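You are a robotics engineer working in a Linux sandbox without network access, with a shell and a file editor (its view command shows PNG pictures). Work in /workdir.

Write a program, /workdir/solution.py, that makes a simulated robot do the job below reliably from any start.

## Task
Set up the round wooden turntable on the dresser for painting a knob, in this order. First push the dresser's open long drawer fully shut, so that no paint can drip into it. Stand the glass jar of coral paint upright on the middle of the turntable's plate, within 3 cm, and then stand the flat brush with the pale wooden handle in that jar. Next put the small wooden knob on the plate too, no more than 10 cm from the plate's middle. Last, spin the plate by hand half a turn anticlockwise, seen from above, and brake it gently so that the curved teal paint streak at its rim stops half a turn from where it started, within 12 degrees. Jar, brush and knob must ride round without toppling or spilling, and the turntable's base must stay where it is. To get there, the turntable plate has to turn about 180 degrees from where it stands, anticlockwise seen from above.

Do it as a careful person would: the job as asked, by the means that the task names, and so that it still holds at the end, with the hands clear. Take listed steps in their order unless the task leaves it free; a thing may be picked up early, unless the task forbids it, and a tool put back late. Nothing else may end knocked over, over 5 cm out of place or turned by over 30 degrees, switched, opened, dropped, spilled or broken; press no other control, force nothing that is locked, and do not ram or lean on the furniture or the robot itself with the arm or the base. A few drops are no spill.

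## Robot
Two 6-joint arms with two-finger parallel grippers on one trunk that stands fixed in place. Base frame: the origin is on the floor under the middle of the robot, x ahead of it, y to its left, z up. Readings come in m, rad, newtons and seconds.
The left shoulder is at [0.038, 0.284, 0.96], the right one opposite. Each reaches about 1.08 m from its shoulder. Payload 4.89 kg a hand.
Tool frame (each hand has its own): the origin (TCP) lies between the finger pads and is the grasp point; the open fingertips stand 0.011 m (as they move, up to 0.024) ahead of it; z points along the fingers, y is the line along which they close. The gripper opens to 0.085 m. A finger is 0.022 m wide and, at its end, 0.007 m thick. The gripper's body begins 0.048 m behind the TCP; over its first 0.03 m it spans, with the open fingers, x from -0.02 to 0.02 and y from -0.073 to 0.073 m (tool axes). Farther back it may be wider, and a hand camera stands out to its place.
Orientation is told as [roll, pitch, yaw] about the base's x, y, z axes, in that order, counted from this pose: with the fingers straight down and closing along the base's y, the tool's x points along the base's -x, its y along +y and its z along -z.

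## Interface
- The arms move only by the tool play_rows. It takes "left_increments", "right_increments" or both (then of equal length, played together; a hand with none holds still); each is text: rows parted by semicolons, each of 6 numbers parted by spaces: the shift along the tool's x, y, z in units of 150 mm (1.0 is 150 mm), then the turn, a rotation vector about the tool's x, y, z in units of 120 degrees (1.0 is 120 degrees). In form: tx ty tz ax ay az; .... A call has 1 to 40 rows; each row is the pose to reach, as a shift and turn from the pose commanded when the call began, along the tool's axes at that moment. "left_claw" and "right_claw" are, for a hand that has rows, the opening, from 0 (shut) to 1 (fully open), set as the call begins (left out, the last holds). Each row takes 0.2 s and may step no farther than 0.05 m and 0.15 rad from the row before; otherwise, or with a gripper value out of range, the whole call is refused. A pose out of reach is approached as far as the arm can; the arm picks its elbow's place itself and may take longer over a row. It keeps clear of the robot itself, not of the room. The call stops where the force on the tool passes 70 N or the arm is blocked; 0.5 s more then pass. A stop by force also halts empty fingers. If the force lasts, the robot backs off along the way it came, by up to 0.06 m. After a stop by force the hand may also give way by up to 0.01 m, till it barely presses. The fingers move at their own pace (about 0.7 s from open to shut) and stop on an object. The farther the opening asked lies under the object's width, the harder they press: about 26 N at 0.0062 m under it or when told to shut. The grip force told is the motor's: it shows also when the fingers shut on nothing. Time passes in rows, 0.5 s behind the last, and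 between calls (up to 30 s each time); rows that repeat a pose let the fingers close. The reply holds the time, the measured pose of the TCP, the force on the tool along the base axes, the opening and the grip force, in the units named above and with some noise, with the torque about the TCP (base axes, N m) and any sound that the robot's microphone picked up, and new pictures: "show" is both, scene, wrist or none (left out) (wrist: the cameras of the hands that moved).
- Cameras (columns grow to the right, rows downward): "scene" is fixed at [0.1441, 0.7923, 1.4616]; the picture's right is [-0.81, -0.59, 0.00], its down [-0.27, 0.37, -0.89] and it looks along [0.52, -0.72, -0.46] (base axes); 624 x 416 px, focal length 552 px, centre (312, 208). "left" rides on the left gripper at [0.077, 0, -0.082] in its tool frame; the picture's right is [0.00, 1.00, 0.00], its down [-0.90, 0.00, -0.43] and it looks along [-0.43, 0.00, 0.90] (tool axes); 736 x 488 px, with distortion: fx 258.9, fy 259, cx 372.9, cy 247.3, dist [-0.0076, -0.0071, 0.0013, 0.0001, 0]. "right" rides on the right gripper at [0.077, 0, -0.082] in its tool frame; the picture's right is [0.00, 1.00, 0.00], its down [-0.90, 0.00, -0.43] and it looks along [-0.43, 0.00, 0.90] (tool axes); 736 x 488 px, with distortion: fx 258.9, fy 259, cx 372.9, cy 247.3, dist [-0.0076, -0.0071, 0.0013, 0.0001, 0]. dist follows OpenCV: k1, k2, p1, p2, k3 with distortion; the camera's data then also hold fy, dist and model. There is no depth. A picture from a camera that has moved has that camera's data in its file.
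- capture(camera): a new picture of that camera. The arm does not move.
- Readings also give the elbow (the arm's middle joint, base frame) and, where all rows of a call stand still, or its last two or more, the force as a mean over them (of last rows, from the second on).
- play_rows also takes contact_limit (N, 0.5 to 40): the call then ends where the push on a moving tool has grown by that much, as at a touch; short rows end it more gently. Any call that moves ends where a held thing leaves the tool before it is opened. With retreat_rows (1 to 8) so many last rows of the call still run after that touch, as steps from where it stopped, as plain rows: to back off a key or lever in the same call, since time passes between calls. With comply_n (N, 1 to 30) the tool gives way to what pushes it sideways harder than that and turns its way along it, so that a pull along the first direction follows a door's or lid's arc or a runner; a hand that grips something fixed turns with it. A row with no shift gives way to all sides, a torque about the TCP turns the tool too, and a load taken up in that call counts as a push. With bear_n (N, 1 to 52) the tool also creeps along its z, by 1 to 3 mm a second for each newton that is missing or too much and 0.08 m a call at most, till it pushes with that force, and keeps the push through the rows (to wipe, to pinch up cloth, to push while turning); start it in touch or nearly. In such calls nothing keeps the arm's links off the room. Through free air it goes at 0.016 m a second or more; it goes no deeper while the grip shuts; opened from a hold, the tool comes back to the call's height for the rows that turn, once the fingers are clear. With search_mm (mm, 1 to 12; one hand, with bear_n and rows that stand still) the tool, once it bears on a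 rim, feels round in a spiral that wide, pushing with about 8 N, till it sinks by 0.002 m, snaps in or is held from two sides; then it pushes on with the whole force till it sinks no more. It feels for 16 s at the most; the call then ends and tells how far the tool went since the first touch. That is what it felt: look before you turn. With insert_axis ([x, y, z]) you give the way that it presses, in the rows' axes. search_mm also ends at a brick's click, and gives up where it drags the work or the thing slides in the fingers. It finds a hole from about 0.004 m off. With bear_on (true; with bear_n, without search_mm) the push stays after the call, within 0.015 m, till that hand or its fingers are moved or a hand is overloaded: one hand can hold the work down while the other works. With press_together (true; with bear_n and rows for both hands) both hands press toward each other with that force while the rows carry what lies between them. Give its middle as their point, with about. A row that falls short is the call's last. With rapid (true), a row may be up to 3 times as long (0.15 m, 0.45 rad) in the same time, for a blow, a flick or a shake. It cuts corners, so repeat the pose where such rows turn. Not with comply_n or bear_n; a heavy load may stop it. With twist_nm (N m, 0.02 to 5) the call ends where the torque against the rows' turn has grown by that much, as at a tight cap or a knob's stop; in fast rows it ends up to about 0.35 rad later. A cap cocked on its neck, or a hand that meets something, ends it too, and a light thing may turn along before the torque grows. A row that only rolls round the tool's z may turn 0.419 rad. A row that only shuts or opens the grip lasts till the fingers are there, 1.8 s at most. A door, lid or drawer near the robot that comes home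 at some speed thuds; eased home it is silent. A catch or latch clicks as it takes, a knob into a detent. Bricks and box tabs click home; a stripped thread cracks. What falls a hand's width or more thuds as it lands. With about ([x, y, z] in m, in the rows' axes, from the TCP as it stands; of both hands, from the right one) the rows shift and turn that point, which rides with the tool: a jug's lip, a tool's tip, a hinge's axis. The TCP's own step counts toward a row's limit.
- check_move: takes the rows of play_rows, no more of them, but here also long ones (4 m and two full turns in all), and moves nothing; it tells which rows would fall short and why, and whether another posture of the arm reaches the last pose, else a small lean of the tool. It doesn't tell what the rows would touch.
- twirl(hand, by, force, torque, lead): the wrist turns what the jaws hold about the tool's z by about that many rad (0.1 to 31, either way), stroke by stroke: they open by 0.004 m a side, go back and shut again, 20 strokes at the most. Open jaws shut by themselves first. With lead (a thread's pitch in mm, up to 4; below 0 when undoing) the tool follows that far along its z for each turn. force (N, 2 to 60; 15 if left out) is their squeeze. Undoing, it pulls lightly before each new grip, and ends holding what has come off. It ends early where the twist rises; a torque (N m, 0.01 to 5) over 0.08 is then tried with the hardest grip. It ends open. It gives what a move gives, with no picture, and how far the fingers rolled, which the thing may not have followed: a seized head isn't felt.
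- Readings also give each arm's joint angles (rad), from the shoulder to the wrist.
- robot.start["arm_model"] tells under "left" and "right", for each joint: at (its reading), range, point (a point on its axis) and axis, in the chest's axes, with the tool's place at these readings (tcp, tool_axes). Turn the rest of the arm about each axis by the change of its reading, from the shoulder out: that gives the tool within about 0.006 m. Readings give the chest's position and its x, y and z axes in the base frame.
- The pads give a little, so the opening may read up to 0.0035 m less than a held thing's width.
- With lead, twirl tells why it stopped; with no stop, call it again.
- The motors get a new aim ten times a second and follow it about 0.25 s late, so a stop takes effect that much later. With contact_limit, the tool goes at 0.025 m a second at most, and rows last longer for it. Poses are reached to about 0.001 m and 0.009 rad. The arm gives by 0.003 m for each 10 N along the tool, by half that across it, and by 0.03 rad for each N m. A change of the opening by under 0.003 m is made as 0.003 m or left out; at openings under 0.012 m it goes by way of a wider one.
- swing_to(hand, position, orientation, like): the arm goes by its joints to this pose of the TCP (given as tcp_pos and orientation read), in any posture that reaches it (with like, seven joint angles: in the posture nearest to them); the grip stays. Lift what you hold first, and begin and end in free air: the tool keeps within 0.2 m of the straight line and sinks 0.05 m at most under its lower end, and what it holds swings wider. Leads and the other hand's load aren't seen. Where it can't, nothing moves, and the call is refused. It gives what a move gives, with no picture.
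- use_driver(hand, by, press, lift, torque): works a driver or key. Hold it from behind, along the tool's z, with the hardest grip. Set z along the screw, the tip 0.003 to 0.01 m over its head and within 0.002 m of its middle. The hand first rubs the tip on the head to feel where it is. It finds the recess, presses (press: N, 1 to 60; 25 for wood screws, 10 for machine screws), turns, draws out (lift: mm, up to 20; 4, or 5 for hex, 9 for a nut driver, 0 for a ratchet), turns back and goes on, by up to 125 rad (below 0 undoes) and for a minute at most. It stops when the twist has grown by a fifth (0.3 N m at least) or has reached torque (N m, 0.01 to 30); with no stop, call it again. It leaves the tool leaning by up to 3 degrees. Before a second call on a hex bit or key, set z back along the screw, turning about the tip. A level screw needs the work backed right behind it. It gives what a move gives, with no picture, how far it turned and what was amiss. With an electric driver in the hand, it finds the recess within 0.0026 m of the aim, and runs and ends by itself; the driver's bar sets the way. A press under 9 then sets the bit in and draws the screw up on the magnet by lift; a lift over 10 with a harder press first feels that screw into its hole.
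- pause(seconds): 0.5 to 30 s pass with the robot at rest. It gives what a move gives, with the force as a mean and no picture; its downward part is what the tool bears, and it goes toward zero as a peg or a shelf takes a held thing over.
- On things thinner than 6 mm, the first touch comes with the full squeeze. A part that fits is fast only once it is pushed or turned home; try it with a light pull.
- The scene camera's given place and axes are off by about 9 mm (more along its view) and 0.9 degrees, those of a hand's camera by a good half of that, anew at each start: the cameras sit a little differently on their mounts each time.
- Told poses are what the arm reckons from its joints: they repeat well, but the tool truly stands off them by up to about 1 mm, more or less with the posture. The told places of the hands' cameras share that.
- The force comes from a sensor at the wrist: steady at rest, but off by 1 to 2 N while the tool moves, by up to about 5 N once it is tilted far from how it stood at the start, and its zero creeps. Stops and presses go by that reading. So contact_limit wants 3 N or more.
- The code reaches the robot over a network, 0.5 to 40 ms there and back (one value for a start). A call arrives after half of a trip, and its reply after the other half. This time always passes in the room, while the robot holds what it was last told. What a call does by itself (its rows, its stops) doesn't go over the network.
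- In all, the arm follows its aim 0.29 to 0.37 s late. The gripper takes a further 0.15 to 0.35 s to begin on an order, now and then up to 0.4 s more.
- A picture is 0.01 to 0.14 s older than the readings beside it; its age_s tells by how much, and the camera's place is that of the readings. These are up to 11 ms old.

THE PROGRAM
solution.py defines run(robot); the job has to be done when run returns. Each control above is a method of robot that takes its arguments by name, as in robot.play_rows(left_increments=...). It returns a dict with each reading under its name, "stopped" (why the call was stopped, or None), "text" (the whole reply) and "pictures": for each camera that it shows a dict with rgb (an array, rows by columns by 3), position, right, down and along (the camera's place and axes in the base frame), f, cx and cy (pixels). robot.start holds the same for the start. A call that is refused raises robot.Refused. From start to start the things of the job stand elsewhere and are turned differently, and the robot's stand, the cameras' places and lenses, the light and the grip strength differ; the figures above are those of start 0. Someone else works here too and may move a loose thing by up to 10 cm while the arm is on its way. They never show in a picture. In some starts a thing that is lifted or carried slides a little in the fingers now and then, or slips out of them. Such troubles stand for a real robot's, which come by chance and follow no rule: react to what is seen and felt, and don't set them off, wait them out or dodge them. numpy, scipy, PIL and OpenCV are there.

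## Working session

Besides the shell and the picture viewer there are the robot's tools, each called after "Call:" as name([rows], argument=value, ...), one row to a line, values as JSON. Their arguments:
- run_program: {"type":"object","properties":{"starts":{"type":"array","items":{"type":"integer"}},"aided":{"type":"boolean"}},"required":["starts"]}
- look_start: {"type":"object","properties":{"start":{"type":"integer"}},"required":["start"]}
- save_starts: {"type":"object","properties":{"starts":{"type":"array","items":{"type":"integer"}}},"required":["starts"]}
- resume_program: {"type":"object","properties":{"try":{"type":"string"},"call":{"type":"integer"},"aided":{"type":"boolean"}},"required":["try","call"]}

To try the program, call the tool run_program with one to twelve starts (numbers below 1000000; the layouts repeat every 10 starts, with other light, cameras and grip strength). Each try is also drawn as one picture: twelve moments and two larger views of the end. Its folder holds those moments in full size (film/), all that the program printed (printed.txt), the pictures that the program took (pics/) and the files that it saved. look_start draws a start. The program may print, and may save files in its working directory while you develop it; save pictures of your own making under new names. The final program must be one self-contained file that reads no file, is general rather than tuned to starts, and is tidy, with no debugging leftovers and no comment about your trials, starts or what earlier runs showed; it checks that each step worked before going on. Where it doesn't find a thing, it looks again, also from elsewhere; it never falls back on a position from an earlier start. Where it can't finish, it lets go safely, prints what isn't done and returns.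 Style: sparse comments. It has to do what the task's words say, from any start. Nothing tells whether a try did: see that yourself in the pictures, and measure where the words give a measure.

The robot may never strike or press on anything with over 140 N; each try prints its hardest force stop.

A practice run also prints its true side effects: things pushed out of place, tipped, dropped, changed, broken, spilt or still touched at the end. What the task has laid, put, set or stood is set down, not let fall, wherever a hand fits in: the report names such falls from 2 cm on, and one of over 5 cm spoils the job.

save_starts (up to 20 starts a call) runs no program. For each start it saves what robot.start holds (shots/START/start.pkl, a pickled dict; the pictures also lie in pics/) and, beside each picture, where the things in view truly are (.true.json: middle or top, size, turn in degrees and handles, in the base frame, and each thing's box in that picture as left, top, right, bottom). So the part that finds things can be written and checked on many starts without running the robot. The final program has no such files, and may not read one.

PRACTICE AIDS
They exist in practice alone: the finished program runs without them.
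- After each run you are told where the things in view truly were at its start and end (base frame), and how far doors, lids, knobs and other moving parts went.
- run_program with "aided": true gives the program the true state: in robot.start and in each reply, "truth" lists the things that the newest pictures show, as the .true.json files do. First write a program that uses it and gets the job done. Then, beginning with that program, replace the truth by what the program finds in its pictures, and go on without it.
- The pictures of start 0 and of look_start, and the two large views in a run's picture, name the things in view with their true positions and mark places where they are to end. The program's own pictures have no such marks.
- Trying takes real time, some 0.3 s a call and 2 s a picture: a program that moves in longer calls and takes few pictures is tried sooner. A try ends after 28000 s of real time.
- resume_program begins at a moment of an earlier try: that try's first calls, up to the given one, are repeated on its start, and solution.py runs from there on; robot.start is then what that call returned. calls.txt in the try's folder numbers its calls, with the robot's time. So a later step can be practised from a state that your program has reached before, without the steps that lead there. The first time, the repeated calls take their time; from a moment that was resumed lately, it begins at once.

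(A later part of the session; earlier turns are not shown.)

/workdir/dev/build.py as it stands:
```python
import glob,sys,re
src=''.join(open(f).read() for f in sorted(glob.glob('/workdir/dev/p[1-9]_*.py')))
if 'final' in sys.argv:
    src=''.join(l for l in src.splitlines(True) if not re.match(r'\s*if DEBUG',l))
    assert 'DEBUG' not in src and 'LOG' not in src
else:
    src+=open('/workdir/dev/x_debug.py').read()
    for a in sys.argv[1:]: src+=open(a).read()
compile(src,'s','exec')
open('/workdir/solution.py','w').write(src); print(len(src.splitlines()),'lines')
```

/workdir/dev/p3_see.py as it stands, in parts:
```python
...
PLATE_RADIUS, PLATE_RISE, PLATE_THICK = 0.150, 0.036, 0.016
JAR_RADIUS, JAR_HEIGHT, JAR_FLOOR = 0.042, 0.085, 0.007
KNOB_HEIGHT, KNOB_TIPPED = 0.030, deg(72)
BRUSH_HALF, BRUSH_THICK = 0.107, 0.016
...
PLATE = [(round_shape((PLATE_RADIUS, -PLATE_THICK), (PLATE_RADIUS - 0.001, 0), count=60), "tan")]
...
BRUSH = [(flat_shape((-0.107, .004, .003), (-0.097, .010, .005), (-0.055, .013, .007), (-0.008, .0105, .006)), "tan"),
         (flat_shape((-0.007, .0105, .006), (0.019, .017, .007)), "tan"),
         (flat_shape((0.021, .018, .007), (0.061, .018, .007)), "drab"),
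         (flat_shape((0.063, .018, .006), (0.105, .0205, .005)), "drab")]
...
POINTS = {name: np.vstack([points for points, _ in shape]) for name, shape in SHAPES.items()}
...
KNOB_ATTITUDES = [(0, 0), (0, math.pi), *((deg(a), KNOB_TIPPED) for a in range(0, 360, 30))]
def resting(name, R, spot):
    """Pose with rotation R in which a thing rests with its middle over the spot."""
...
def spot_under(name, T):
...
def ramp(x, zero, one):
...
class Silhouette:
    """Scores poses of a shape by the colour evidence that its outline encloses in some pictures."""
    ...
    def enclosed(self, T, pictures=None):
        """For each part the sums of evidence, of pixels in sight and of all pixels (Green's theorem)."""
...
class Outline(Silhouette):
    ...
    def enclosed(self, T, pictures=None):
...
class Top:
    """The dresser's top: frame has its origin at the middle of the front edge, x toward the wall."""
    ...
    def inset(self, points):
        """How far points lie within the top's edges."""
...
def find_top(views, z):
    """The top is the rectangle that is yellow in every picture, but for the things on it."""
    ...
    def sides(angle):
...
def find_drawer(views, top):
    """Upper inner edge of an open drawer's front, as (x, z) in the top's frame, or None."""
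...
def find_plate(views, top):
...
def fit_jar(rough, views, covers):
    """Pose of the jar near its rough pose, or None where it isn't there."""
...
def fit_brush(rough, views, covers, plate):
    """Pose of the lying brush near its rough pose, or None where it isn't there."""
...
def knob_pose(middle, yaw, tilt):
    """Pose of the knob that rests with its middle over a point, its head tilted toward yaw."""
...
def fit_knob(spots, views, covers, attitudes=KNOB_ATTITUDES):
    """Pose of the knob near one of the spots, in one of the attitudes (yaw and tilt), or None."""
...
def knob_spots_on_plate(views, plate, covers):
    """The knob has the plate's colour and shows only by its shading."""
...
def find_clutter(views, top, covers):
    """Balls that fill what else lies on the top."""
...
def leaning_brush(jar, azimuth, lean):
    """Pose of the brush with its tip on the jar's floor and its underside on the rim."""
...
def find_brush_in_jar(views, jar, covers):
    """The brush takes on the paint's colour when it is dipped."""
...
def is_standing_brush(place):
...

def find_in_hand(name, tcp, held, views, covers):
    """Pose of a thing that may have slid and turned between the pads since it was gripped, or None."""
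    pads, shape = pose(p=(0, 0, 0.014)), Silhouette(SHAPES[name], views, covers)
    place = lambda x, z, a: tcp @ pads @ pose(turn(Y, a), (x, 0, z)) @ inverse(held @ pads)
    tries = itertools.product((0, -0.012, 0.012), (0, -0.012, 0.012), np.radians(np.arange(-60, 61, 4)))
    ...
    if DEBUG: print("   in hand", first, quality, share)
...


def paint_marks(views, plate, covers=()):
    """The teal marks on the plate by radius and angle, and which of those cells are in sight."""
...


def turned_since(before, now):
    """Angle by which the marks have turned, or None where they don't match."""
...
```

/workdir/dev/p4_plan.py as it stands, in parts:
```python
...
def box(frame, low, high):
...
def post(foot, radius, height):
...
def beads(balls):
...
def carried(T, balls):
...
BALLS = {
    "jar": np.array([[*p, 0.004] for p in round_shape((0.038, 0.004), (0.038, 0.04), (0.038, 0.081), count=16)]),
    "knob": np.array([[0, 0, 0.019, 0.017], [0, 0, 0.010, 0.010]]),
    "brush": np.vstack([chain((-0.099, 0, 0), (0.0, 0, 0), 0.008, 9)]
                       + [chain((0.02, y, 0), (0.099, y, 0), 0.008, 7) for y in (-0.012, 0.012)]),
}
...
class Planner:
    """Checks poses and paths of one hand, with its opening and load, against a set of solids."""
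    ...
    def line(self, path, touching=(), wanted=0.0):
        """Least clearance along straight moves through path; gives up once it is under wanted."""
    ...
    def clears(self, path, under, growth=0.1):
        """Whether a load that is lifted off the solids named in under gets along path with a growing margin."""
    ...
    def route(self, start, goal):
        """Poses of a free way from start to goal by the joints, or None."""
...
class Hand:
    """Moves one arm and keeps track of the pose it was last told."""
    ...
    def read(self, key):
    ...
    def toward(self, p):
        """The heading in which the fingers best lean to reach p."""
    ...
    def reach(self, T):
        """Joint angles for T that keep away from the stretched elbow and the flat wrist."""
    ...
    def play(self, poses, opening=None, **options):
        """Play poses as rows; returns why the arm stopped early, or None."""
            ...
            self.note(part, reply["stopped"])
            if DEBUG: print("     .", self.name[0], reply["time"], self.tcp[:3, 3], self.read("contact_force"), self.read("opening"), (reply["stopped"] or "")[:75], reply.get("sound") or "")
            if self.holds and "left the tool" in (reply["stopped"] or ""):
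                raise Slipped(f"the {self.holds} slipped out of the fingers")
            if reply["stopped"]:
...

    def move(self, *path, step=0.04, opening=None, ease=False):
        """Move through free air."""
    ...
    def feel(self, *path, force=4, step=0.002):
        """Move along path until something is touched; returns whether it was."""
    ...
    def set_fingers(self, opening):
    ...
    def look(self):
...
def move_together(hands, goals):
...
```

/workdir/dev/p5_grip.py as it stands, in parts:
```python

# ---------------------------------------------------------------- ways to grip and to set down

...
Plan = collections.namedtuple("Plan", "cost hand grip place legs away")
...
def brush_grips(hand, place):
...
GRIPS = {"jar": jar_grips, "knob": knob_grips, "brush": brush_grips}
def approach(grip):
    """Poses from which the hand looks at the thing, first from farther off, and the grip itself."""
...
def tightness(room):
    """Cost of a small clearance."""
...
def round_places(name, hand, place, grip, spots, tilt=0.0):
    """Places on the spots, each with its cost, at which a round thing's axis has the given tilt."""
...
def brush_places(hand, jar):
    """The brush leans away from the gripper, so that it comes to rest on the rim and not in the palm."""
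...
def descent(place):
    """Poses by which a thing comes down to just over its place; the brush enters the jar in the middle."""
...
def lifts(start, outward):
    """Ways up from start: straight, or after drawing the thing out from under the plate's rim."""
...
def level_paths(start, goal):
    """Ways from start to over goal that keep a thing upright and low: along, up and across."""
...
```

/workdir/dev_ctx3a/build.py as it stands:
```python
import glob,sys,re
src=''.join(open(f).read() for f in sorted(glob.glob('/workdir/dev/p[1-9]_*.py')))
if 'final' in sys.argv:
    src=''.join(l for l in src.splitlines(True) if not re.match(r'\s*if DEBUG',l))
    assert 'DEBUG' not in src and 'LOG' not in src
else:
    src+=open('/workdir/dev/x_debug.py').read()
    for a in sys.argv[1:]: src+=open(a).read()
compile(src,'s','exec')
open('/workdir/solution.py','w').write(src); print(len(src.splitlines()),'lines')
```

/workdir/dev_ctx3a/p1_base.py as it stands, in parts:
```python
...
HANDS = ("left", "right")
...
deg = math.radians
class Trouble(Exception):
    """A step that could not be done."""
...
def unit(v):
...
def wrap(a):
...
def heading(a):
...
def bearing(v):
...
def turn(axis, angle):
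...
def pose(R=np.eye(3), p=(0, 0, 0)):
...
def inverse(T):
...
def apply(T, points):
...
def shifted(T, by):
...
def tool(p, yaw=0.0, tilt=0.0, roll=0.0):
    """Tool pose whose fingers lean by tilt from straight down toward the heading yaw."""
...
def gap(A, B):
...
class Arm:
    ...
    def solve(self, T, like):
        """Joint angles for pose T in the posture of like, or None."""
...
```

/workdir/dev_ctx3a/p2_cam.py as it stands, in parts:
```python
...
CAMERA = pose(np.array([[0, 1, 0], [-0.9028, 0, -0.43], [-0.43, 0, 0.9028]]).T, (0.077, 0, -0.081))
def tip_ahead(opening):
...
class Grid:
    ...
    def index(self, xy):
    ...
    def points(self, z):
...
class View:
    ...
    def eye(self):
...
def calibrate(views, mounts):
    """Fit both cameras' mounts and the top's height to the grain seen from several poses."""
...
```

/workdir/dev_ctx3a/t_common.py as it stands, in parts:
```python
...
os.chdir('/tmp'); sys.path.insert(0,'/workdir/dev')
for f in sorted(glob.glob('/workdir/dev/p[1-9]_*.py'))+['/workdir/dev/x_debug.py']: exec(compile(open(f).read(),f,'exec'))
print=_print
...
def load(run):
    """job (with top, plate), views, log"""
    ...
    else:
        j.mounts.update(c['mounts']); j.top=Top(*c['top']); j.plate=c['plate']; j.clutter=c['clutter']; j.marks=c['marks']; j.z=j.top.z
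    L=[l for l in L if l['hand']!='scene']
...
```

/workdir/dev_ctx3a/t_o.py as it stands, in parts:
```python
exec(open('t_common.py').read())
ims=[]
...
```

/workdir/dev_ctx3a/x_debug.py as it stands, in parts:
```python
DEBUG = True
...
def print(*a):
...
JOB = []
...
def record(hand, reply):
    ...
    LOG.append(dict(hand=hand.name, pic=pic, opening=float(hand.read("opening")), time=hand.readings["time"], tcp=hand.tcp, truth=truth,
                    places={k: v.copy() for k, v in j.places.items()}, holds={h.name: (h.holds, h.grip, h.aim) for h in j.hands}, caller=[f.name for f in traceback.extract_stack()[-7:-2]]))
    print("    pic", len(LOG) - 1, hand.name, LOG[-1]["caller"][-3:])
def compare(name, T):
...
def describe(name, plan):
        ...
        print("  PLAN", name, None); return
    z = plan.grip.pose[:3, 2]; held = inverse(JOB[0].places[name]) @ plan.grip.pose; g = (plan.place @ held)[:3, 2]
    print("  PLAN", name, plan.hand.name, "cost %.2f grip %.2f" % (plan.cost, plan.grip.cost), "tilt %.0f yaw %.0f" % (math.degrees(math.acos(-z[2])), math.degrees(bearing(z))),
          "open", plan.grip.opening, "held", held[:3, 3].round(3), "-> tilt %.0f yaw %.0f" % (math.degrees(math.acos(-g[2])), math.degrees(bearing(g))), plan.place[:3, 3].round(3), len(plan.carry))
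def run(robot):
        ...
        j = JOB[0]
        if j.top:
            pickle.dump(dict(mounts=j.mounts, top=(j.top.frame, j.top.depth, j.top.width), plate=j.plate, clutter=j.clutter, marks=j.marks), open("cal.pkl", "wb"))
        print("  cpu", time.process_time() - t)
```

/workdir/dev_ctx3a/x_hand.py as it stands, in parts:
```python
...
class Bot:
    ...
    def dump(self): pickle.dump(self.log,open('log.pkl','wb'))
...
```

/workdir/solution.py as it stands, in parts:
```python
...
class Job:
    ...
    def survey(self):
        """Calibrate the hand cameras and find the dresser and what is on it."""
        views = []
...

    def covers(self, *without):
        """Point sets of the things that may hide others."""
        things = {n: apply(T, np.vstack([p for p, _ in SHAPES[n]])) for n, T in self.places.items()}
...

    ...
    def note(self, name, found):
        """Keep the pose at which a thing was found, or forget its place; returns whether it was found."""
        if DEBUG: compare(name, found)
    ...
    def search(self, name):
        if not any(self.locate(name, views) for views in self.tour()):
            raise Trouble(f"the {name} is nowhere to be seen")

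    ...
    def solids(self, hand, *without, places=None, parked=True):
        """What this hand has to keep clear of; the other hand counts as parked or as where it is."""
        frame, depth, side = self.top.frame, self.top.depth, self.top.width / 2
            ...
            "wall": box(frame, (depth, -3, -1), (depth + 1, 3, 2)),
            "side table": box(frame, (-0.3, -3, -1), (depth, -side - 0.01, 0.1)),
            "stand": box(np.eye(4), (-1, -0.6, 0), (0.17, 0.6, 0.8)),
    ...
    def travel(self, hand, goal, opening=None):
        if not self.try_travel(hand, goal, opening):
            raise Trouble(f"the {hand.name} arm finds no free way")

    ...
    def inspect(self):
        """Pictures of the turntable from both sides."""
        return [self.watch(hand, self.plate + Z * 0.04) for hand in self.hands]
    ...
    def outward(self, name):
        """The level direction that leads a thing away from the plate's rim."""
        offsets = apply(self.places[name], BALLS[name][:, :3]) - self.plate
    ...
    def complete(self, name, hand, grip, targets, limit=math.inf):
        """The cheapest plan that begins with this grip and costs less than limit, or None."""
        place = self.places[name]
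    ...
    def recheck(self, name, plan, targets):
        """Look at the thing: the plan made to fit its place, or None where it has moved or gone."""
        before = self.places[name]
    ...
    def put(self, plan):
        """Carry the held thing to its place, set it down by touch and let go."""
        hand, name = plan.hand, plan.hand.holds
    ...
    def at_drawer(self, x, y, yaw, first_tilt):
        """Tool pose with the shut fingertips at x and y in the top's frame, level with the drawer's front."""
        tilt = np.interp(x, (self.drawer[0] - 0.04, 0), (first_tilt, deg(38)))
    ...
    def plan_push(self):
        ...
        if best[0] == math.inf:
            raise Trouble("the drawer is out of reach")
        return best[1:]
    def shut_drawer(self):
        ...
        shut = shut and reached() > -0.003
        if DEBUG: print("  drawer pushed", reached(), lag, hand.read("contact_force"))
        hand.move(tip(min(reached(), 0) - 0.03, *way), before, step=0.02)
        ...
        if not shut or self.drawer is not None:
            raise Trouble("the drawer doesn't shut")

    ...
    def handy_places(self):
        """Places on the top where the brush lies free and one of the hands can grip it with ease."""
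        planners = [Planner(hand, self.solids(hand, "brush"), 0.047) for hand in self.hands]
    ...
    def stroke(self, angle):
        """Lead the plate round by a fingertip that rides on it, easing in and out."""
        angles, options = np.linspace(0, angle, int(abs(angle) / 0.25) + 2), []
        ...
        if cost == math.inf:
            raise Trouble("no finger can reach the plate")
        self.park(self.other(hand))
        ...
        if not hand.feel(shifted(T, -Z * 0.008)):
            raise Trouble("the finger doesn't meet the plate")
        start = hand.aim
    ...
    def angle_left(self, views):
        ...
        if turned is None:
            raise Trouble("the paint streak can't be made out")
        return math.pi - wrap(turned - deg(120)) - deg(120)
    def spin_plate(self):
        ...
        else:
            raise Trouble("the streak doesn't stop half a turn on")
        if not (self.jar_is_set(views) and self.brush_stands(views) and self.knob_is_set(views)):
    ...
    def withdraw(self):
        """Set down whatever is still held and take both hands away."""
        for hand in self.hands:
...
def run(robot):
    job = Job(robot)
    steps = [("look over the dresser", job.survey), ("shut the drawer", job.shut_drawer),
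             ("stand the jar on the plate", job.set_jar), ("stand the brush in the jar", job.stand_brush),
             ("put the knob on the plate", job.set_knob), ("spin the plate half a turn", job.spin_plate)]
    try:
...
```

View /workdir/start0/pics/000_scene.png

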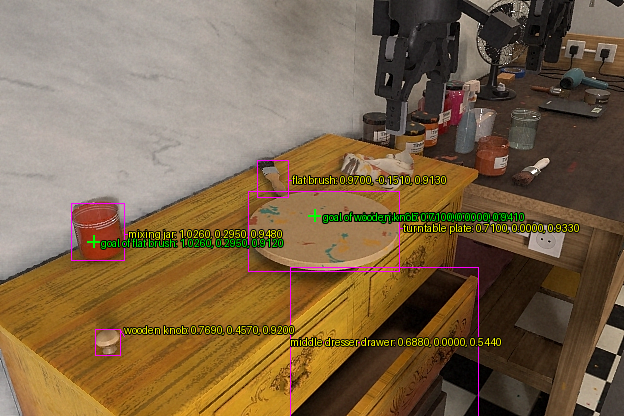

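```bash
cd /workdir/dev
python3 - <<'E'
import re
p='/workdir/dev/p3_see.py'; s=open(p).read()
a=s.index('def find_in_hand'); b=s.index('def paint_marks')
s=s[:a]+'''def find_brush_in_hand(tcp, held, views, covers):
    """Pose of the brush, which may have slid and swung between the pads since it was gripped, or None."""
    pads, shape = pose(p=(0, 0, 0.014)), Silhouette(BRUSH, views, covers)
    place = lambda by, a: tcp @ pads @ pose(turn(Y, a)) @ inverse(held @ pads) @ pose(p=by * Z)
    tries = itertools.product((0, -0.008, 0.008), np.radians(np.arange(-60, 61, 4)))
    first = max(tries, key=lambda t: shape.enclosed(place(*t))[:, 0].sum())
    T, quality, share = shape.fit(lambda *by: place(*np.add(first, by)), (0.004, 0.04), 4)
    if DEBUG: print("   in hand", first, quality, share)
    return T if quality[-1] > 0.3 and share[-1] > 0.4 else None


'''+s[b:]
open(p,'w').write(s)
p='/workdir/dev/p4_plan.py'; s=open(p).read()
s=s.replace('''            if self.holds and "left the tool" in (reply["stopped"] or ""):
''','''            if self.holds and ("left the tool" in (reply["stopped"] or "") or self.read("opening") < 0.002):
''')
open(p,'w').write(s)
E
cat > p6_job.py <<'E'


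# ---------------------------------------------------------------- the job

# Poses of the left hand for looking over the dresser: place, yaw, tilt and roll. The right one mirrors them.
SURVEY = [((0.44, 0.25, 1.24), 0, 20, 0), ((0.62, 0.20, 1.16), 20, 5, 0), ((0.70, 0.28, 1.17), 0, 15, 55),
          ((0.80, 0.22, 1.20), 0, 25, 0), ((0.58, 0.30, 1.10), -15, 50, 0)]
SECOND_SURVEY = [((0.52, 0.42, 1.22), -10, 10, 0), ((0.72, 0.40, 1.20), -30, 15, 0), ((0.74, 0.22, 1.24), 0, 15, -40),
                 ((0.40, 0.20, 1.15), 0, 5, 0)]
THINGS = ("jar", "brush", "knob")


def survey_pose(hand, place, yaw, tilt, roll):
    return tool(np.multiply(place, (1, hand.side, 1)), deg(yaw) * hand.side, deg(tilt), deg(roll) * hand.side)


class Scene:
    """What is known of the dresser and the things on it."""

    def __init__(self):
        self.top = self.plate = self.drawer = self.marks = None
        self.places, self.clutter = {}, np.zeros((0, 4))

    def make_out(self, views, z):
        """Find the dresser, whose top lies at height z, and all on it; returns whether nothing is missing."""
        self.places, self.clutter, self.top = {}, np.zeros((0, 4)), find_top(views, z)
        self.plate = find_plate(views, self.top) if self.top else None
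        if self.plate is None:
            return False
        self.drawer, self.marks = find_drawer(views, self.top), paint_marks(views, self.plate)
        found = self.locate("jar", views) and self.locate("brush", views)
        self.clutter = find_clutter(views, self.top, self.covers())
        return found and self.locate("knob", views, KNOB_ATTITUDES[:1]) and self.drawer is not None

    def covers(self, *without):
        """Point sets of the things that may hide others."""
        things = {name: apply(T, POINTS[name]) for name, T in self.places.items()}
        things["plate"] = PLATE[0][0] + self.plate
        return [points for name, points in things.items() if name not in without]

    def support(self, name, place):
        """Names of the solids on which a thing rests."""
        if spot_under(name, place)[2] > self.plate[2] - 0.008:
            return ("plate",)
        return ("top", "plate") if name == "brush" and place[2, 3] > self.top.z + 0.014 else ("top",)

    def note(self, name, found):
        """Keep the pose at which a thing was found, or forget its place; returns whether it was found."""
        if DEBUG: compare(name, found)
        self.places.pop(name, None)
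        if found is not None:
            self.places[name] = found
        return found is not None

    def fit(self, name, rough, views, attitudes=None):
        """Pose of a thing near a rough one, or None. The knob keeps its attitude unless others are given."""
        covers = self.covers(name, *self.support(name, rough))
        if name == "jar":
            return fit_jar(rough, views, self.covers(name, "brush", "plate"))
        if name == "knob":
            same = [(bearing(rough[:3, 2]), math.acos(np.clip(rough[2, 2], -1, 1)))]
            return fit_knob([spot_under(name, rough)], views, covers, attitudes or same)
        if is_standing_brush(rough):
            return find_brush_in_jar(views, self.places["jar"][:3, 3], covers)
        return fit_brush(rough, views, covers, self.plate)

    def confirm(self, name, views):
        return self.note(name, self.fit(name, self.places[name], views))

    def rough_places(self, name, views):
        """Poses at which a thing seems to be, on the top or on the plate."""
        grid = self.top.grid(0.003)
        apart, on_plate = grid.distance(self.plate), self.covers(name, "plate")
        free = (self.top.inset(grid.xy) > 0.008) & (apart > PLATE_RADIUS - 0.02)
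        if len(self.clutter):
            free &= cKDTree(self.clutter[:, :2]).query(grid.xy, distance_upper_bound=0.02)[0] > 0.018
        levels = [(self.top.z, free, self.covers(name))]
        if name == "brush":
            levels.append((self.top.z + PLATE_RISE / 2, np.abs(apart - PLATE_RADIUS) < BRUSH_HALF, on_plate))
        if name != "knob":
            levels.append((self.plate[2], apart < PLATE_RADIUS, on_plate))
        if name == "brush" and self.in_place("jar"):
            yield leaning_brush(self.places["jar"][:3, 3], 0, deg(30))
        spot = {"jar": spot_jar, "brush": spot_brush, "knob": spot_knob}[name]
        for rough, score in sorted((spot(views, grid, *level) for level in levels), key=lambda find: -find[1]):
            if DEBUG: print("   spot", name, rough[:3, 3], score)
            if score > 0.4:
                yield rough
        if name == "knob":
            yield from (pose(p=spot) for spot in knob_spots_on_plate(views, self.plate, on_plate))

    def locate(self, name, views, attitudes=KNOB_ATTITUDES):
        fits = (self.fit(name, rough, views, attitudes) for rough in self.rough_places(name, views))
        return self.note(name, next((T for T in fits if T is not None), None))

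    def in_place(self, name):
        T = self.places.get(name)
        if T is None or self.support(name, T) != ("plate",):
            return False
        if name == "brush":
            return is_standing_brush(T)
        off = np.linalg.norm(T[:2, 3] - self.plate[:2])
        return off < 0.024 if name == "jar" else off < 0.094 and T[2, 2] > 0.9

    def spun(self, T, angle):
        return pose(p=self.plate) @ pose(turn(Z, angle)) @ pose(p=-self.plate) @ T

    def spun_places(self, angle):
        return {name: self.spun(T, angle) for name, T in self.places.items()}

    def solids(self, *without, places=None):
        frame, depth, side = self.top.frame, self.top.depth, self.top.width / 2
        solids = {
            "top": box(frame, (0, -side, -0.04), (depth, side, 0)),
            "front": box(frame, (0.012, -side, -1), (depth, side, -0.04)),
            "wall": box(frame, (depth, -3, -1), (depth + 1, 3, 2)),
            "side table": box(frame, (-0.3, -3, -1), (depth, -side - 0.01, 0.1)),
            "stand": box(np.eye(4), (-1, -0.6, 0), (0.17, 0.6, 0.8)),
            "plate": post(self.plate - Z * PLATE_THICK, PLATE_RADIUS, PLATE_THICK),
        }
        if self.drawer is not None:
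            solids["drawer"] = box(frame, (self.drawer[0] - 0.035, -side, -1), (0, side, self.drawer[1]))
        if len(self.clutter):
            solids["clutter"] = beads(self.clutter)
        for name, T in (places or self.places).items():
            solids[name] = post(T[:3, 3], JAR_RADIUS, JAR_HEIGHT) if name == "jar" else beads(carried(T, BALLS[name]))
        return {name: solid for name, solid in solids.items() if name not in without}

    def lies_free(self, name, place, margin):
        body = apply(place, BALLS[name][:, :3])
        return self.top.inset(body).min() > margin and all(
            solid(body).min() > margin for solid in self.solids(name, "top", "front").values())

    def outward(self, name, place):
        """The level direction that leads a thing away from the plate's rim."""
        return heading(bearing(min(apply(place, BALLS[name][:, :3]) - self.plate, key=np.linalg.norm)))


class Job:
    def __init__(self, robot):
        readings, self.mounts = dict(robot.start), {name: np.eye(4) for name in HANDS}
        self.hands = [Hand(name, robot, readings, self.mounts) for name in HANDS]
        self.scene = Scene()
        if DEBUG: JOB.append(self)

    # ---- getting about

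    def other(self, hand):
        return self.hands[hand is self.hands[0]]

    def solids(self, hand, *without, places=None, parked=True):
        """What this hand has to keep clear of; the other hand counts as parked or as where it is."""
        other = self.other(hand)
        body = other.body(other.home if parked else other.aim)
        return {**self.scene.solids(*without, places=places), "other": beads(body + (0, 0, 0, 0.025))}

    def try_travel(self, hand, goal, opening=0.085):
        if max(gap(hand.aim, goal)) < 0.003 and opening == hand.opening:
            return True
        way = Planner(hand, self.solids(hand, parked=False), max(opening, hand.opening)).route(hand.aim, goal)
        if way is not None:
            hand.move(*way, opening=opening)
        return way is not None

    def travel(self, hand, goal, opening=0.085):
        if not self.try_travel(hand, goal, opening):
            raise Trouble(f"the {hand.name} arm finds no free way")

    def clear_for(self, hand):
        """Get the other hand out of the way."""
        other = self.other(hand)
        if not self.try_travel(other, other.home):
            self.travel(hand, hand.home)
            self.travel(other, other.home)

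    # ---- looking

    def survey(self):
        """Calibrate the hand cameras and find the dresser and what is on it."""
        views = []
        for poses in (SURVEY, SECOND_SURVEY + SURVEY, SURVEY):
            for p in poses:
                move_together(self.hands, [survey_pose(h, *p) for h in self.hands])
                views += [h.look() for h in self.hands]
            move_together(self.hands, [h.home for h in self.hands])
            z = calibrate(views[-2 * len(poses):], self.mounts)
            if z and self.scene.make_out(views[-2 * len(poses):], z):
                return
        raise Trouble("the dresser with its open drawer and the things on it can't be made out")

    def watch(self, hands, point, distances=(0.36, 0.44, 0.52), askew=lambda sight: 0):
        """A picture of point by one of the given idle hands; askew rates the direction in which it looks."""
        options = []
        for hand, swing, tilt, distance in itertools.product(hands, range(-90, 91, 15), (20, 5), distances):
            T = tool(point, hand.toward(point) + deg(swing - 25 * hand.side), deg(tilt))
            sight = T[:3, :3] @ CAMERA[:3, 2]
            cost = askew(sight) + abs(swing) / 120 + (20 - tilt) / 40 + 3 * distance
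            options.append((cost, hand, shifted(T, -T[:3, :3] @ CAMERA[:3, 3] - distance * sight)))
        planners = {hand: Planner(hand, self.solids(hand, parked=False), 0.085) for hand in hands}
        for _, hand, T in sorted(options, key=lambda o: o[0]):
            if planners[hand].room(T) > 0.04 and self.try_travel(hand, T):
                break
        return hand.look()

    def inspect(self):
        """Pictures of the turntable from both sides."""
        return [self.watch([hand], self.scene.plate + Z * 0.04) for hand in self.hands]

    def tour(self):
        """Look from ever more places; yields all the pictures so far."""
        views = self.inspect()
        yield views
        for p in SURVEY[1:4] + SECOND_SURVEY:
            views += [hand.look() for hand in self.hands if self.try_travel(hand, survey_pose(hand, *p))]
            yield views

    def examine_knob(self):
        """Tell from two close pictures whether the knob is there and how it stands or lies."""
        scene, views = self.scene, []
        head = spot_under("knob", scene.places["knob"]) + Z * 0.02
        solids = scene.solids("knob", "top", "front", *scene.support("knob", scene.places["knob"])).values()

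        def askew(sight):
            room = min(solid(head + np.linspace(0.025, -0.2, 16)[:, None] * sight).min() for solid in solids)
            return 2 * ramp(room, 0.025, 0) + sum(2 * ramp(unit(head - v.eye) @ sight, 0.7, 1) for v in views)

        for _ in range(2):
            views.append(self.watch(self.hands, head, (0.22, 0.28, 0.36), askew))
        return scene.note("knob", scene.fit("knob", scene.places["knob"], views, KNOB_ATTITUDES))

    def search(self, name):
        for views in self.tour():
            if self.scene.locate(name, views) and (name != "knob" or self.examine_knob()):
                return
        raise Trouble(f"the {name} is nowhere to be seen")

    def review(self):
        """Check the turntable, and jar and brush where they have been set on it."""
        scene, views = self.scene, self.inspect()
        plate = find_plate(views, scene.top)
        if DEBUG: print("  plate", plate is not None and (plate - scene.plate) * 1000)
        if plate is not None and np.linalg.norm(plate - scene.plate) > 0.008:
            scene.plate = plate
        for name in ("jar", "brush"):
            if name in scene.places and scene.support(name, scene.places[name]) == ("plate",) and not scene.confirm(name, views):
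                break

    # ---- planning how to move a thing

    def handy_brush_places(self):
        """Places on the top where the brush lies free and one of the hands can grip it with ease."""
        scene, found = self.scene, []
        planners = [Planner(hand, self.solids(hand, "brush"), 0.047) for hand in self.hands]
        spots = scene.top.grid(0.03).points(scene.top.z + BRUSH_THICK / 2).reshape(-1, 3)
        for spot, yaw in itertools.product(spots, np.radians(np.arange(0, 360, 20))):
            T = pose(turn(Z, yaw), spot)
            if scene.lies_free("brush", T, 0.023):
                room = max(min(p.room(G, ("top",)) for G in approach(next(brush_grips(None, T)))) for p in planners)
                if room > 0.012:
                    found.append((np.dot(gap(scene.places["brush"], T), (2, 0.3)) + tightness(room), T))
        return found

    def targets(self, name):
        """Functions that list places for a gripped thing: first those of the job, then such on the top
        from which a new grip can be taken."""
        scene = self.scene
        if name == "brush":
            balanced = lambda place, grip: abs(apply(inverse(place), grip.pose[:3, 3])[0] + 0.03) < 0.035
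            yield lambda hand, place, grip: brush_places(hand, scene.places["jar"][:3, 3]) if balanced(place, grip) else []
            handy = self.handy_brush_places()
            yield lambda *_: handy
            return

        def on_plate(hand):
            near = bearing(hand.arm.base - scene.plate)
            ring = [(abs(a) / 120, scene.plate + 0.078 * heading(near + deg(a))) for a in range(-120, 121, 30)]
            return ring if name == "knob" else [(0, scene.plate)]

        yield lambda hand, place, grip: round_places(name, hand, place, grip, on_plate(hand))
        free = [p for p in scene.top.grid(0.05).points(scene.top.z).reshape(-1, 3) if scene.lies_free(name, pose(p=p), 0.07)]
        spots = [(0, p) for p in sorted(free, key=lambda p: np.linalg.norm(p - scene.plate + 0.1 * X))[:6]]
        yield lambda hand, place, grip: round_places(name, hand, place, grip, spots)
        if name == "knob":
            yield lambda hand, place, grip: [(cost + 2 * (1 + T[0, 2]), T) for cost, T in
                                             round_places(name, hand, place, grip, spots, deg(82))]

    def onward(self, name, place, hand, grip, targets, limit=math.inf):
        """The cheapest plan for the thing once it is gripped, or None where each costs more than limit."""
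        scene, solids, held = self.scene, self.solids(hand, name), inverse(place) @ grip.pose
        empty = Planner(hand, solids, grip.opening)
        loaded = Planner(hand, solids, grip.width, carried(inverse(held), BALLS[name]))
        options, first, under = [], hand.arm.solve(grip.pose, hand.arm.rest), scene.support(name, place)
        for extra, goal in targets(hand, place, grip):
            last = hand.reach(goal @ held) if grip.cost + extra < limit else None
            if last is not None:
                room = empty.room(goal @ held, scene.support(name, goal), last)
                options.append((grip.cost + extra + tightness(room) + 0.15 * np.abs(last - first).max(), goal))
        for cost, goal in sorted((o for o in options if o[0] < limit), key=lambda o: o[0])[:8]:
            at, down = goal @ held, [T @ held for T in descent(goal)]
            if is_standing_brush(name, goal):
                legs, away = None, [at @ pose(p=(0, 0, -0.05)), shifted(at @ pose(p=(0, 0, -0.1)), Z * 0.03)]
            else:
                legs = next((p for p in level_paths(grip.pose, at) if loaded.clears(sum(p, []), under)), None)
                away = approach(grip._replace(pose=at))[1::-1]
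            if legs is None and name != "jar":
                ups = lifts(grip.pose, scene.outward(name, place))
                lift = next((p for p in ups if loaded.clears([grip.pose, *p], under, 0)), None)
                way = lift and loaded.route(lift[-1], down[0])
                legs = way and [lift, way]
            if legs and empty.line([*down, at, *away], scene.support(name, goal), 0.002) >= 0.002:
                return Plan(cost, hand, grip, goal, legs, away)
        return None

    def complete(self, name, hand, grip, targets, limit=math.inf):
        """The cheapest plan that begins with this grip and costs less than limit, or None."""
        place = self.scene.places[name]
        empty, under = Planner(hand, self.solids(hand, name), grip.opening), self.scene.support(name, place)
        cost = grip.cost + tightness(empty.room(grip.pose, under))
        if cost >= limit or empty.line(approach(grip), under, 0.002) < 0.002:
            return None
        return self.onward(name, place, hand, grip._replace(cost=cost), targets, limit)

    def plan(self, name, targets):
        grips = [(hand, grip) for hand in self.hands for grip in GRIPS[name](hand, self.scene.places[name])]
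        best = None
        for hand, grip in sorted(grips, key=lambda g: g[1].cost):
            limit = best.cost - 0.1 if best else math.inf
            if grip.cost < limit and hand.reach(grip.pose) is not None:
                best = self.complete(name, hand, grip, targets, limit) or best
        return best

    # ---- moving a thing

    def recheck(self, name, plan, targets):
        """Look at the thing: the plan made to fit its place, or None where it has moved or gone."""
        before = self.scene.places[name]
        if not self.scene.confirm(name, [plan.hand.look()]):
            return None
        now = self.scene.places[name]
        shift, turned = gap(before, now)
        if shift > 0.012 or turned > 0.3:
            return None
        return self.complete(name, plan.hand, plan.grip._replace(pose=now @ inverse(before) @ plan.grip.pose), targets)

    def pick(self, name, plan, targets):
        """Grip the thing; returns the plan as corrected by looking, or None where that failed."""
        hand, far = plan.hand, approach(plan.grip)[0]
        self.clear_for(hand)
        self.travel(hand, far, plan.grip.opening)
        plan = self.recheck(name, plan, targets)
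        if plan is None:
            return None
        hand.move(approach(plan.grip)[1], step=0.025)
        plan = self.recheck(name, plan, targets)
        if plan is not None and self.close_on(name, plan):
            return plan
        hand.move(far, step=0.025)
        return None

    def close_on(self, name, plan):
        hand, grip = plan.hand, plan.grip
        near = approach(grip)[1]
        hand.move(near, step=0.02)
        touched = hand.feel(grip.pose, force=5, step=0.004)
        place = self.scene.places.pop(name)
        if not touched or gap(hand.aim, grip.pose)[0] < 0.004:
            if touched:
                hand.move(shifted(hand.aim, Z * 0.003))
            if max(0.002, grip.width - 0.007) < hand.set_fingers(0) < grip.width + 0.007:
                hand.holds, hand.grip = name, inverse(place) @ hand.aim
                return True
            hand.set_fingers(grip.opening)
        hand.move(near, step=0.015)
        return False

    def brush_has_swung(self, hand):
        """Look at the held brush from the side, and note how it now sits in the fingers."""
        scene, expected, closing = self.scene, hand.aim @ inverse(hand.grip), unit(hand.aim[:3, 1] * (1, 1, 0))
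        view = self.watch([self.other(hand)], apply(expected, 0.03 * X), askew=lambda sight: 2 - 3 * abs(sight @ closing))
        self.clear_for(hand)
        seen = find_brush_in_hand(hand.aim, hand.grip, [view], hand.covers() + scene.covers("plate"))
        if DEBUG: compare("brush", seen)
        if seen is None or gap(*(T @ pose(p=BRUSH_HALF * X) for T in (seen, expected)))[0] < 0.01:
            return False
        hand.grip = inverse(seen) @ hand.aim
        return True

    def lower(self, plan):
        """Bring the held thing down till it touches; back up again where that comes too early."""
        hand = plan.hand
        at, (over, *down) = plan.place @ hand.grip, [T @ hand.grip for T in descent(hand.holds, plan.place)]
        hand.move(over, step=0.02)
        if not hand.feel(*down, step=0.005):
            hand.feel(shifted(at, -Z * 0.02))
        if DEBUG: print("  set down", hand.holds, (hand.aim[:3, 3] - at[:3, 3]) * 1000)
        if hand.aim[2, 3] - at[2, 3] > 0.04:
            hand.move(over, step=0.01)
            return False
        return True

    def put(self, plan, targets):
        """Carry the held thing to its place, set it down by touch and let go."""
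        hand, name = plan.hand, plan.hand.holds
        for _ in range(4):
            for leg in plan.legs:
                hand.move(*leg, step=0.018, ease=True)
            if not (is_standing_brush(name, plan.place) and self.brush_has_swung(hand)) and self.lower(plan):
                self.scene.places[name], hand.holds = plan.place, None
                hand.set_fingers(plan.grip.opening)
                hand.move(*plan.away, step=0.02, ease=True)
                return
            plan = self.onward(name, hand.aim @ inverse(hand.grip), hand, plan.grip._replace(pose=hand.aim), targets)
            if DEBUG: describe(name, plan)
            if plan is None:
                break
        raise Trouble(f"the {name} doesn't go to its place")

    def let_go(self, hand):
        """Lower what the hand may still hold until it rests on something, open the fingers and lift them off."""
        name, hand.holds, width = hand.holds, None, float(hand.read("opening"))
        if name is None:
            return
        if width > 0.002:
            hand.feel(shifted(hand.aim, Z * (self.scene.top.z - hand.aim[2, 3])), step=0.005)
        hand.set_fingers(min(width + 0.022, 0.085))
        hand.move(shifted(hand.aim, Z * 0.05), step=0.015)

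    def fetch(self, name):
        """One attempt at getting a thing to its place, or nearer to that."""
        for targets in self.targets(name):
            plan = self.plan(name, targets)
            if DEBUG: describe(name, plan)
            if plan is not None:
                break
        else:
            raise Trouble(f"the {name} is out of reach")
        plan = self.pick(name, plan, targets)
        if plan is not None:
            self.put(plan, targets)
            if name == "knob":
                self.examine_knob()
            if "plate" in self.scene.support(name, plan.place):
                self.review()

    def arrange(self, *names):
        """Get these things to their places, in this order."""
        for _ in range(16):
            missing = [name for name in THINGS if name not in self.scene.places]
            astray = [name for name in names if not self.scene.in_place(name)]
            if missing:
                self.search(missing[0])
            elif not astray:
                return
            else:
                try:
                    self.fetch(astray[0])
                except Trouble as trouble:
                    print(f"Trying again: {trouble}.")
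                    self.scene.places.pop(astray[0], None)
                    for hand in self.hands:
                        self.let_go(hand)
        raise Trouble(f"the {(astray or missing)[0]} can't be got to its place")

    # ---- the drawer

    def at_drawer(self, x, y, yaw, first_tilt):
        """Tool pose with the shut fingertips at x and y in the top's frame, level with the drawer's front."""
        front, height = self.scene.drawer
        tilt = np.interp(x, (front - 0.04, 0), (first_tilt, deg(38)))
        return self.scene.top.frame @ tool((x, y, height - 0.05), yaw, tilt) @ pose(p=(0, 0, -tip_ahead(0)))

    def plan_push(self):
        options = []
        for hand, y, yaw, tilt in itertools.product(self.hands, (0.02, 0.08), (0, 25), (38, 30, 22, 16)):
            way = (y * hand.side, -deg(yaw) * hand.side, deg(tilt))
            before = self.at_drawer(self.scene.drawer[0] - 0.07, *way)
            path = [shifted(before, Z * 0.45), before, *(self.at_drawer(x, *way) for x in (-0.07, -0.035, 0, 0.02))]
            room = Planner(hand, self.solids(hand, "drawer"), 0).line(path, ("front",))
            options.append((tightness(room - 0.005) + y + yaw / 100 + (38 - tilt) / 50, hand, way, path[0], before))
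        best = min(options, key=lambda o: o[0])
        if DEBUG: print("  drawer", self.scene.drawer, best[0], best[1].name, best[2])
        if best[0] == math.inf:
            raise Trouble("the drawer is out of reach")
        return best[1:]

    def push_drawer(self):
        """Push the drawer in, the last part in small steps; returns whether it came up against its stop."""
        hand, way, above, before = self.plan_push()
        tip = lambda x: self.at_drawer(x, *way)
        reached = lambda: apply(inverse(self.scene.top.frame) @ hand.tcp, [0, 0, tip_ahead(0)])[0]
        self.travel(hand, above, 0)
        hand.move(before)
        stopped = hand.play([tip(x) for x in np.arange(0.004, self.scene.drawer[0] - 0.07, -0.007)[::-1]])
        lag, home = 0.004 - reached(), False
        for x in np.arange(0.007, 0.07, 0.003):
            if stopped or home:
                break
            stopped = hand.play([tip(x)])
            home = x - reached() > lag + 0.004
        home = home and reached() > -0.003
        if DEBUG: print("  drawer pushed", reached(), lag, hand.read("contact_force"))
        hand.move(tip(min(reached(), 0) - 0.03), before, step=0.02)
        hand.move(above, opening=0.085)
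        return home

    def shut_drawer(self):
        for _ in range(3):
            if self.push_drawer() and find_drawer([hand.look() for hand in self.hands], self.scene.top) is None:
                self.scene.drawer = None
                return
        raise Trouble("the drawer doesn't shut")

    # ---- the spin

    def stroke(self, angle):
        """Lead the plate round by a fingertip that rides on it, easing in and out."""
        scene, angles, options = self.scene, np.linspace(0, angle, int(abs(angle) / 0.25) + 2), []
        for hand in self.hands:
            planners = [Planner(hand, self.solids(hand, places=scene.spun_places(a)), 0) for a in angles]
            for swing, tilt in itertools.product(range(-90, 91, 15), (10, 20)):
                a = bearing(hand.arm.base - scene.plate) - angle / 2 + deg(swing)
                T = tool(scene.plate + 0.125 * heading(a), a + math.pi, deg(tilt)) @ pose(p=(0, 0, -tip_ahead(0)))
                room = min(p.room(scene.spun(T, b), ("plate",)) for p, b in zip(planners, angles))
                options.append((tightness(room - 0.005) + abs(swing) / 150 + tilt / 50, hand, T))
        cost, hand, T = min(options, key=lambda o: o[0])
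        if DEBUG: print("  stroke", math.degrees(angle), cost, hand.name, T[:3, 3])
        if cost == math.inf:
            if abs(angle) < deg(30):
                raise Trouble("no finger can reach the plate")
            return self.stroke(angle / 2)
        self.clear_for(hand)
        self.travel(hand, shifted(T @ pose(p=(0, 0, -0.05)), Z * 0.02), 0)
        hand.move(shifted(T, Z * 0.014), step=0.02)
        if not hand.feel(shifted(T, -Z * 0.008)):
            raise Trouble("the finger doesn't meet the plate")
        start = hand.aim
        hand.play([start] * 3, bear_n=6)
        s = np.linspace(0, 1, int(np.clip(abs(angle) * 16, 6, 38)) + 1)[1:]
        hand.play([scene.spun(start, angle * v) for v in [*(s * s * (3 - 2 * s)), 1, 1]], bear_n=6)
        scene.places = scene.spun_places(angle)
        hand.move(shifted(hand.aim, Z * 0.015), step=0.005)
        hand.move(shifted(hand.aim @ pose(p=(0, 0, -0.05)), Z * 0.01), step=0.02)
        return angle

    def angle_turned(self):
        """How far the paint streak has gone round since the start."""
        scene = self.scene
        for views in self.tour():
            turned = turned_since(scene.marks, paint_marks(views, scene.plate, scene.covers("plate")))
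            if turned is not None:
                return wrap(turned - deg(120)) + deg(120)
        raise Trouble("the paint streak can't be made out")

    def spin_plate(self):
        turned = self.angle_turned()
        for _ in range(6):
            expected = turned + self.stroke(math.pi - turned)
            turned = self.angle_turned()
            if DEBUG: print("  turned", math.degrees(turned))
            self.scene.places = self.scene.spun_places(turned - expected)
            if abs(turned - math.pi) < deg(5):
                return
        raise Trouble("the streak doesn't stop half a turn on")

    def check_load(self):
        self.examine_knob()
        self.review()
        for name in THINGS:
            if not self.scene.in_place(name):
                self.search(name)
            if not self.scene.in_place(name):
                raise Trouble(f"the {name} hasn't kept its place")

    def withdraw(self, refused):
        """Set down whatever is still held and take both hands away."""
        for hand in self.hands * 2 if self.scene.plate is not None else []:
            with contextlib.suppress(Trouble, refused):
                self.let_go(hand)
                self.travel(hand, hand.home)


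def run(robot):
    job = Job(robot)
    steps = [("look over the dresser", job.survey),
             ("shut the drawer", job.shut_drawer),
             ("stand the jar on the plate", lambda: job.arrange("jar")),
             ("stand the brush in the jar", lambda: job.arrange("jar", "brush")),
             ("put the knob on the plate", lambda: job.arrange("jar", "brush", "knob")),
             ("spin the plate half a turn", job.spin_plate),
             ("see that jar, brush and knob still stand", job.check_load)]
    try:
        while steps:
            steps[0][1]()
            print("Done:", steps.pop(0)[0])
    except (Trouble, robot.Refused) as trouble:
        if DEBUG: import traceback; traceback.print_exc(file=_out)
        print(f"Stopped: {trouble}. Not done: {'; '.join(name for name, _ in steps)}.")
    job.withdraw(robot.Refused)
E
grep -n "is_standing_brush\|descent(" p*.py
```

```text
p3_see.py:397:    return T if quality[0] > 0.3 and share[0] > 0.3 and is_standing_brush(T) else None
p3_see.py:400:def is_standing_brush(place):
p5_grip.py:92:def descent(place):
p5_grip.py:94:    if not is_standing_brush(place):
p6_job.py:63:        if is_standing_brush(rough):
p6_job.py:101:            return is_standing_brush(T)
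p6_job.py:299:            at, down = goal @ held, [T @ held for T in descent(goal)]
p6_job.py:300:            if is_standing_brush(name, goal):
p6_job.py:391:        at, (over, *down) = plan.place @ hand.grip, [T @ hand.grip for T in descent(hand.holds, plan.place)]
p6_job.py:407:            if not (is_standing_brush(name, plan.place) and self.brush_has_swung(hand)) and self.lower(plan):
```

```bash
cd /workdir/dev; python3 - <<'E'
def sub(p,*pairs):
    s=open(p).read()
    for a,b in pairs:
        assert a in s,(p,a)
        s=s.replace(a,b)
    open(p,'w').write(s)
sub('p3_see.py',('is_standing_brush(T) else','is_standing_brush("brush", T) else'),('''def is_standing_brush(place):
    return place[2, 0] < -0.5''','''def is_standing_brush(name, place):
    return name == "brush" and place[2, 0] < -0.5'''))
sub('p5_grip.py',('def descent(place):','def descent(name, place):'),('is_standing_brush(place)','is_standing_brush(name, place)'))
sub('p6_job.py',('is_standing_brush(rough)','is_standing_brush(name, rough)'),('is_standing_brush(T)','is_standing_brush(name, T)'),('descent(goal)','descent(name, goal)'))
sub('x_debug.py',('j.places.items()','j.scene.places.items()'),('JOB[0].places[name]) @ plan.grip.pose','JOB[0].scene.places[name]) @ plan.grip.pose if name in JOB[0].scene.places else plan.hand.grip'),('len(plan.carry)','"axis z %.2f" % plan.place[2, 2], [len(l) for l in plan.legs]'),
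 ('''        if j.top:
            pickle.dump(dict(mounts=j.mounts, top=(j.top.frame, j.top.depth, j.top.width), plate=j.plate, clutter=j.clutter, marks=j.marks), open("cal.pkl", "wb"))''',
 '''        s = j.scene
        if s.top:
            pickle.dump(dict(mounts=j.mounts, top=(s.top.frame, s.top.depth, s.top.width), plate=s.plate, clutter=s.clutter, marks=s.marks), open("cal.pkl", "wb"))'''),
 ('[-7:-2]','[-9:-2]'))
sub('t_common.py',("j.top=Top(*c['top']); j.plate=c['plate']; j.clutter=c['clutter']; j.marks=c['marks']; j.z=j.top.z","S=j.scene; S.top=Top(*c['top']); S.plate=c['plate']; S.clutter=c['clutter']; S.marks=c['marks']; j.z=S.top.z"))
E
cat > sub.py <<'E'
def sub(p,*pairs):
    p='/workdir/dev/'+p; s=open(p).read()
    for a,b in pairs:
        assert s.count(a)>=1,(p,a)
        s=s.replace(a,b)
    open(p,'w').write(s)
E
cat > t_mc.py <<'E'
from t_common import *
import multiprocessing as mp
RUN={0:'009_start0',1:'009_start1',2:'009_start2',3:'008_start3',4:'009_start4',5:'009_start5',6:'009_start6',7:'009_start7',8:'009_start8',9:'009_start9'}
def world(name,seed,mode=''):
    rng=np.random.default_rng(seed); i=seed%10
    j,V,L=load(RUN[i]); S=j.scene; S.places=dict(L[12]['places'])
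    if name!='jar': S.places['jar']=pose(p=S.plate)
    if name=='knob': S.places['brush']=leaning_brush(S.plate,deg(rng.uniform(-100,100)),deg(37))
    for h in j.hands: h.aim=h.home
    first=S.places[name]
    while seed>=10:
        if name=='brush':
            p=S.plate+rng.uniform(.19,.30)*heading(deg(rng.uniform(-100,5))); p[2]=S.top.z+.008
            if rng.random()<.25: p+=rng.uniform(.03,.1)*heading(rng.uniform(0,7))
            T=pose(turn(Z,rng.uniform(0,2*math.pi)),p)
        else:
            p=first[:3,3]+rng.uniform(0,.13)*heading(rng.uniform(0,7)); R=np.eye(3)
            if 'plate' in mode: p=S.plate+rng.uniform(.06,.13)*heading(rng.uniform(0,7))
            if 'way' in mode: p=first[:3,3]+(S.plate-first[:3,3])*(1,1,0)*rng.uniform(0,.7)+rng.uniform(0,.05)*heading(rng.uniform(0,7))
            if 'lie' in mode: R=turn(Z,rng.uniform(0,7))@turn(Y,KNOB_TIPPED)
            if 'head' in mode: R=turn(Y,math.pi)
            T=resting(name,R,p)
        b=carried(T,BALLS[name])
        rim=(np.linalg.norm(b[:,:2]-S.plate[:2],axis=1)-b[:,3]-PLATE_RADIUS).min()
        if ('plate' in mode or rim>(-.007 if name=='brush' else .002)) and (S.top.inset(b[:,:3])-b[:,3]).min()>0.002 and min((f(b[:,:3])-b[:,3]).min() for n,f in S.solids(name,'top','plate','front').items())>.004:
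            S.places[name]=T; break
    return j
def one(a):
    name,seed,mode=a
    j=world(*a); S=j.scene; t=time.time(); T=S.places[name]; b=carried(T,BALLS[name])
    s='%d tx %.2f rel %s yaw %d gap %.3f: '%(seed,S.plate[0],(T[:2,3]-S.plate[:2]).round(2),math.degrees(bearing(T[:3,0 if name=='brush' else 2])),(np.linalg.norm(b[:,:2]-S.plate[:2],axis=1)-b[:,3]-PLATE_RADIUS).min())
    out=[]
    for k in range(4):
        for n,targets in enumerate(j.targets(name)):
            p=j.plan(name,targets)
            if p: break
        if not p:
            q=j.plan_nudge(name) if hasattr(j,'plan_nudge') else None
            if q: out.append('nudge'); S.places[name]=q[-1]; continue
            out.append('NONE'); break
        out.append('%s %.1f'%(['direct','aside','lying'][n],p.cost))
        if n==0: break
        S.places[name]=p.place if n<2 else knob_pose(spot_under(name,p.place),bearing(p.place[:3,2]),KNOB_TIPPED)
    else: out.append('LOOP')
    return s+' '.join(out)+' %.0fs'%(time.time()-t)
if __name__=='__main__':
    name=sys.argv[1]; seeds=eval(sys.argv[2]); mode=sys.argv[3] if len(sys.argv)>3 else ''
    with mp.Pool(2) as P: R=P.map(one,[(name,s,mode) for s in seeds],1)
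    for r in R:
        if 'all' in mode or 'NONE' in r or 'LOOP' in r or 'nudge' in r: print(r)
    print(name,mode,len(R),'direct',sum(': direct' in r for r in R),'none',sum('NONE' in r or 'LOOP' in r for r in R))
E
export OMP_NUM_THREADS=1; for n in jar brush knob; do python3 t_mc.py $n "range(10)" all; done
```

```text
0 tx 0.71 rel [0.32 0.29] yaw 0 gap 0.240: direct 1.3 0s
1 tx 0.71 rel [0.24 0.36] yaw 0 gap 0.238: direct 0.5 0s
2 tx 0.76 rel [0.11 0.46] yaw 0 gap 0.278: direct 0.6 0s
3 tx 0.76 rel [0.07 0.48] yaw 0 gap 0.293: direct 0.6 0s
4 tx 0.71 rel [-0.04  0.3 ] yaw 0 gap 0.111: direct 0.5 0s
5 tx 0.76 rel [0.29 0.36] yaw 0 gap 0.266: direct 1.2 0s
6 tx 0.66 rel [0.14 0.41] yaw 0 gap 0.237: direct 0.6 0s
7 tx 0.66 rel [0.31 0.35] yaw 0 gap 0.274: direct 0.7 0s
8 tx 0.66 rel [0.05 0.4 ] yaw 0 gap 0.210: direct 0.6 0s
9 tx 0.71 rel [0.09 0.24] yaw 0 gap 0.061: direct 0.5 0s
jar all 10 direct 10 none 0
0 tx 0.71 rel [ 0.26 -0.15] yaw -35 gap 0.048: direct 0.8 0s
1 tx 0.71 rel [0.19 0.  ] yaw -71 gap 0.025: aside 4.0 direct 0.6 7s
2 tx 0.76 rel [ 0.11 -0.18] yaw -15 gap -0.005: direct 1.9 0s
3 tx 0.76 rel [ 0.05 -0.23] yaw 0 gap 0.072: direct 1.4 0s
4 tx 0.71 rel [ 0.  -0.2] yaw 0 gap 0.028: direct 1.7 0s
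5 tx 0.76 rel [ 0.24 -0.15] yaw 162 gap 0.028: aside 3.0 direct 0.4 4s
6 tx 0.66 rel [ 0.18 -0.06] yaw -98 gap 0.020: aside 2.8 direct 0.3 4s
7 tx 0.66 rel [ 0.17 -0.14] yaw 93 gap -0.005: direct 0.3 0s
8 tx 0.66 rel [ 0.07 -0.19] yaw 173 gap 0.007: direct 0.3 0s
9 tx 0.71 rel [ 0.06 -0.23] yaw -8 gap 0.058: direct 0.8 0s
brush all 10 direct 7 none 0
0 tx 0.71 rel [0.06 0.46] yaw 0 gap 0.293: direct 0.4 0s
1 tx 0.71 rel [0.18 0.16] yaw 0 gap 0.070: direct 0.3 0s
2 tx 0.76 rel [-0.08  0.33] yaw 0 gap 0.169: direct 0.3 0s
3 tx 0.76 rel [-0.    0.23] yaw 0 gap 0.059: direct 0.3 0s
4 tx 0.71 rel [0.04 0.46] yaw 0 gap 0.294: direct 0.4 0s
5 tx 0.76 rel [0.   0.27] yaw 0 gap 0.106: direct 0.3 0s
6 tx 0.66 rel [0.12 0.32] yaw 0 gap 0.172: direct 0.3 0s
7 tx 0.66 rel [0.23 0.44] yaw 0 gap 0.329: direct 0.4 0s
8 tx 0.66 rel [-0.05  0.43] yaw 0 gap 0.267: direct 0.4 0s
9 tx 0.71 rel [-0.07  0.46] yaw 0 gap 0.300: direct 0.4 0s
knob all 10 direct 10 none 0
```

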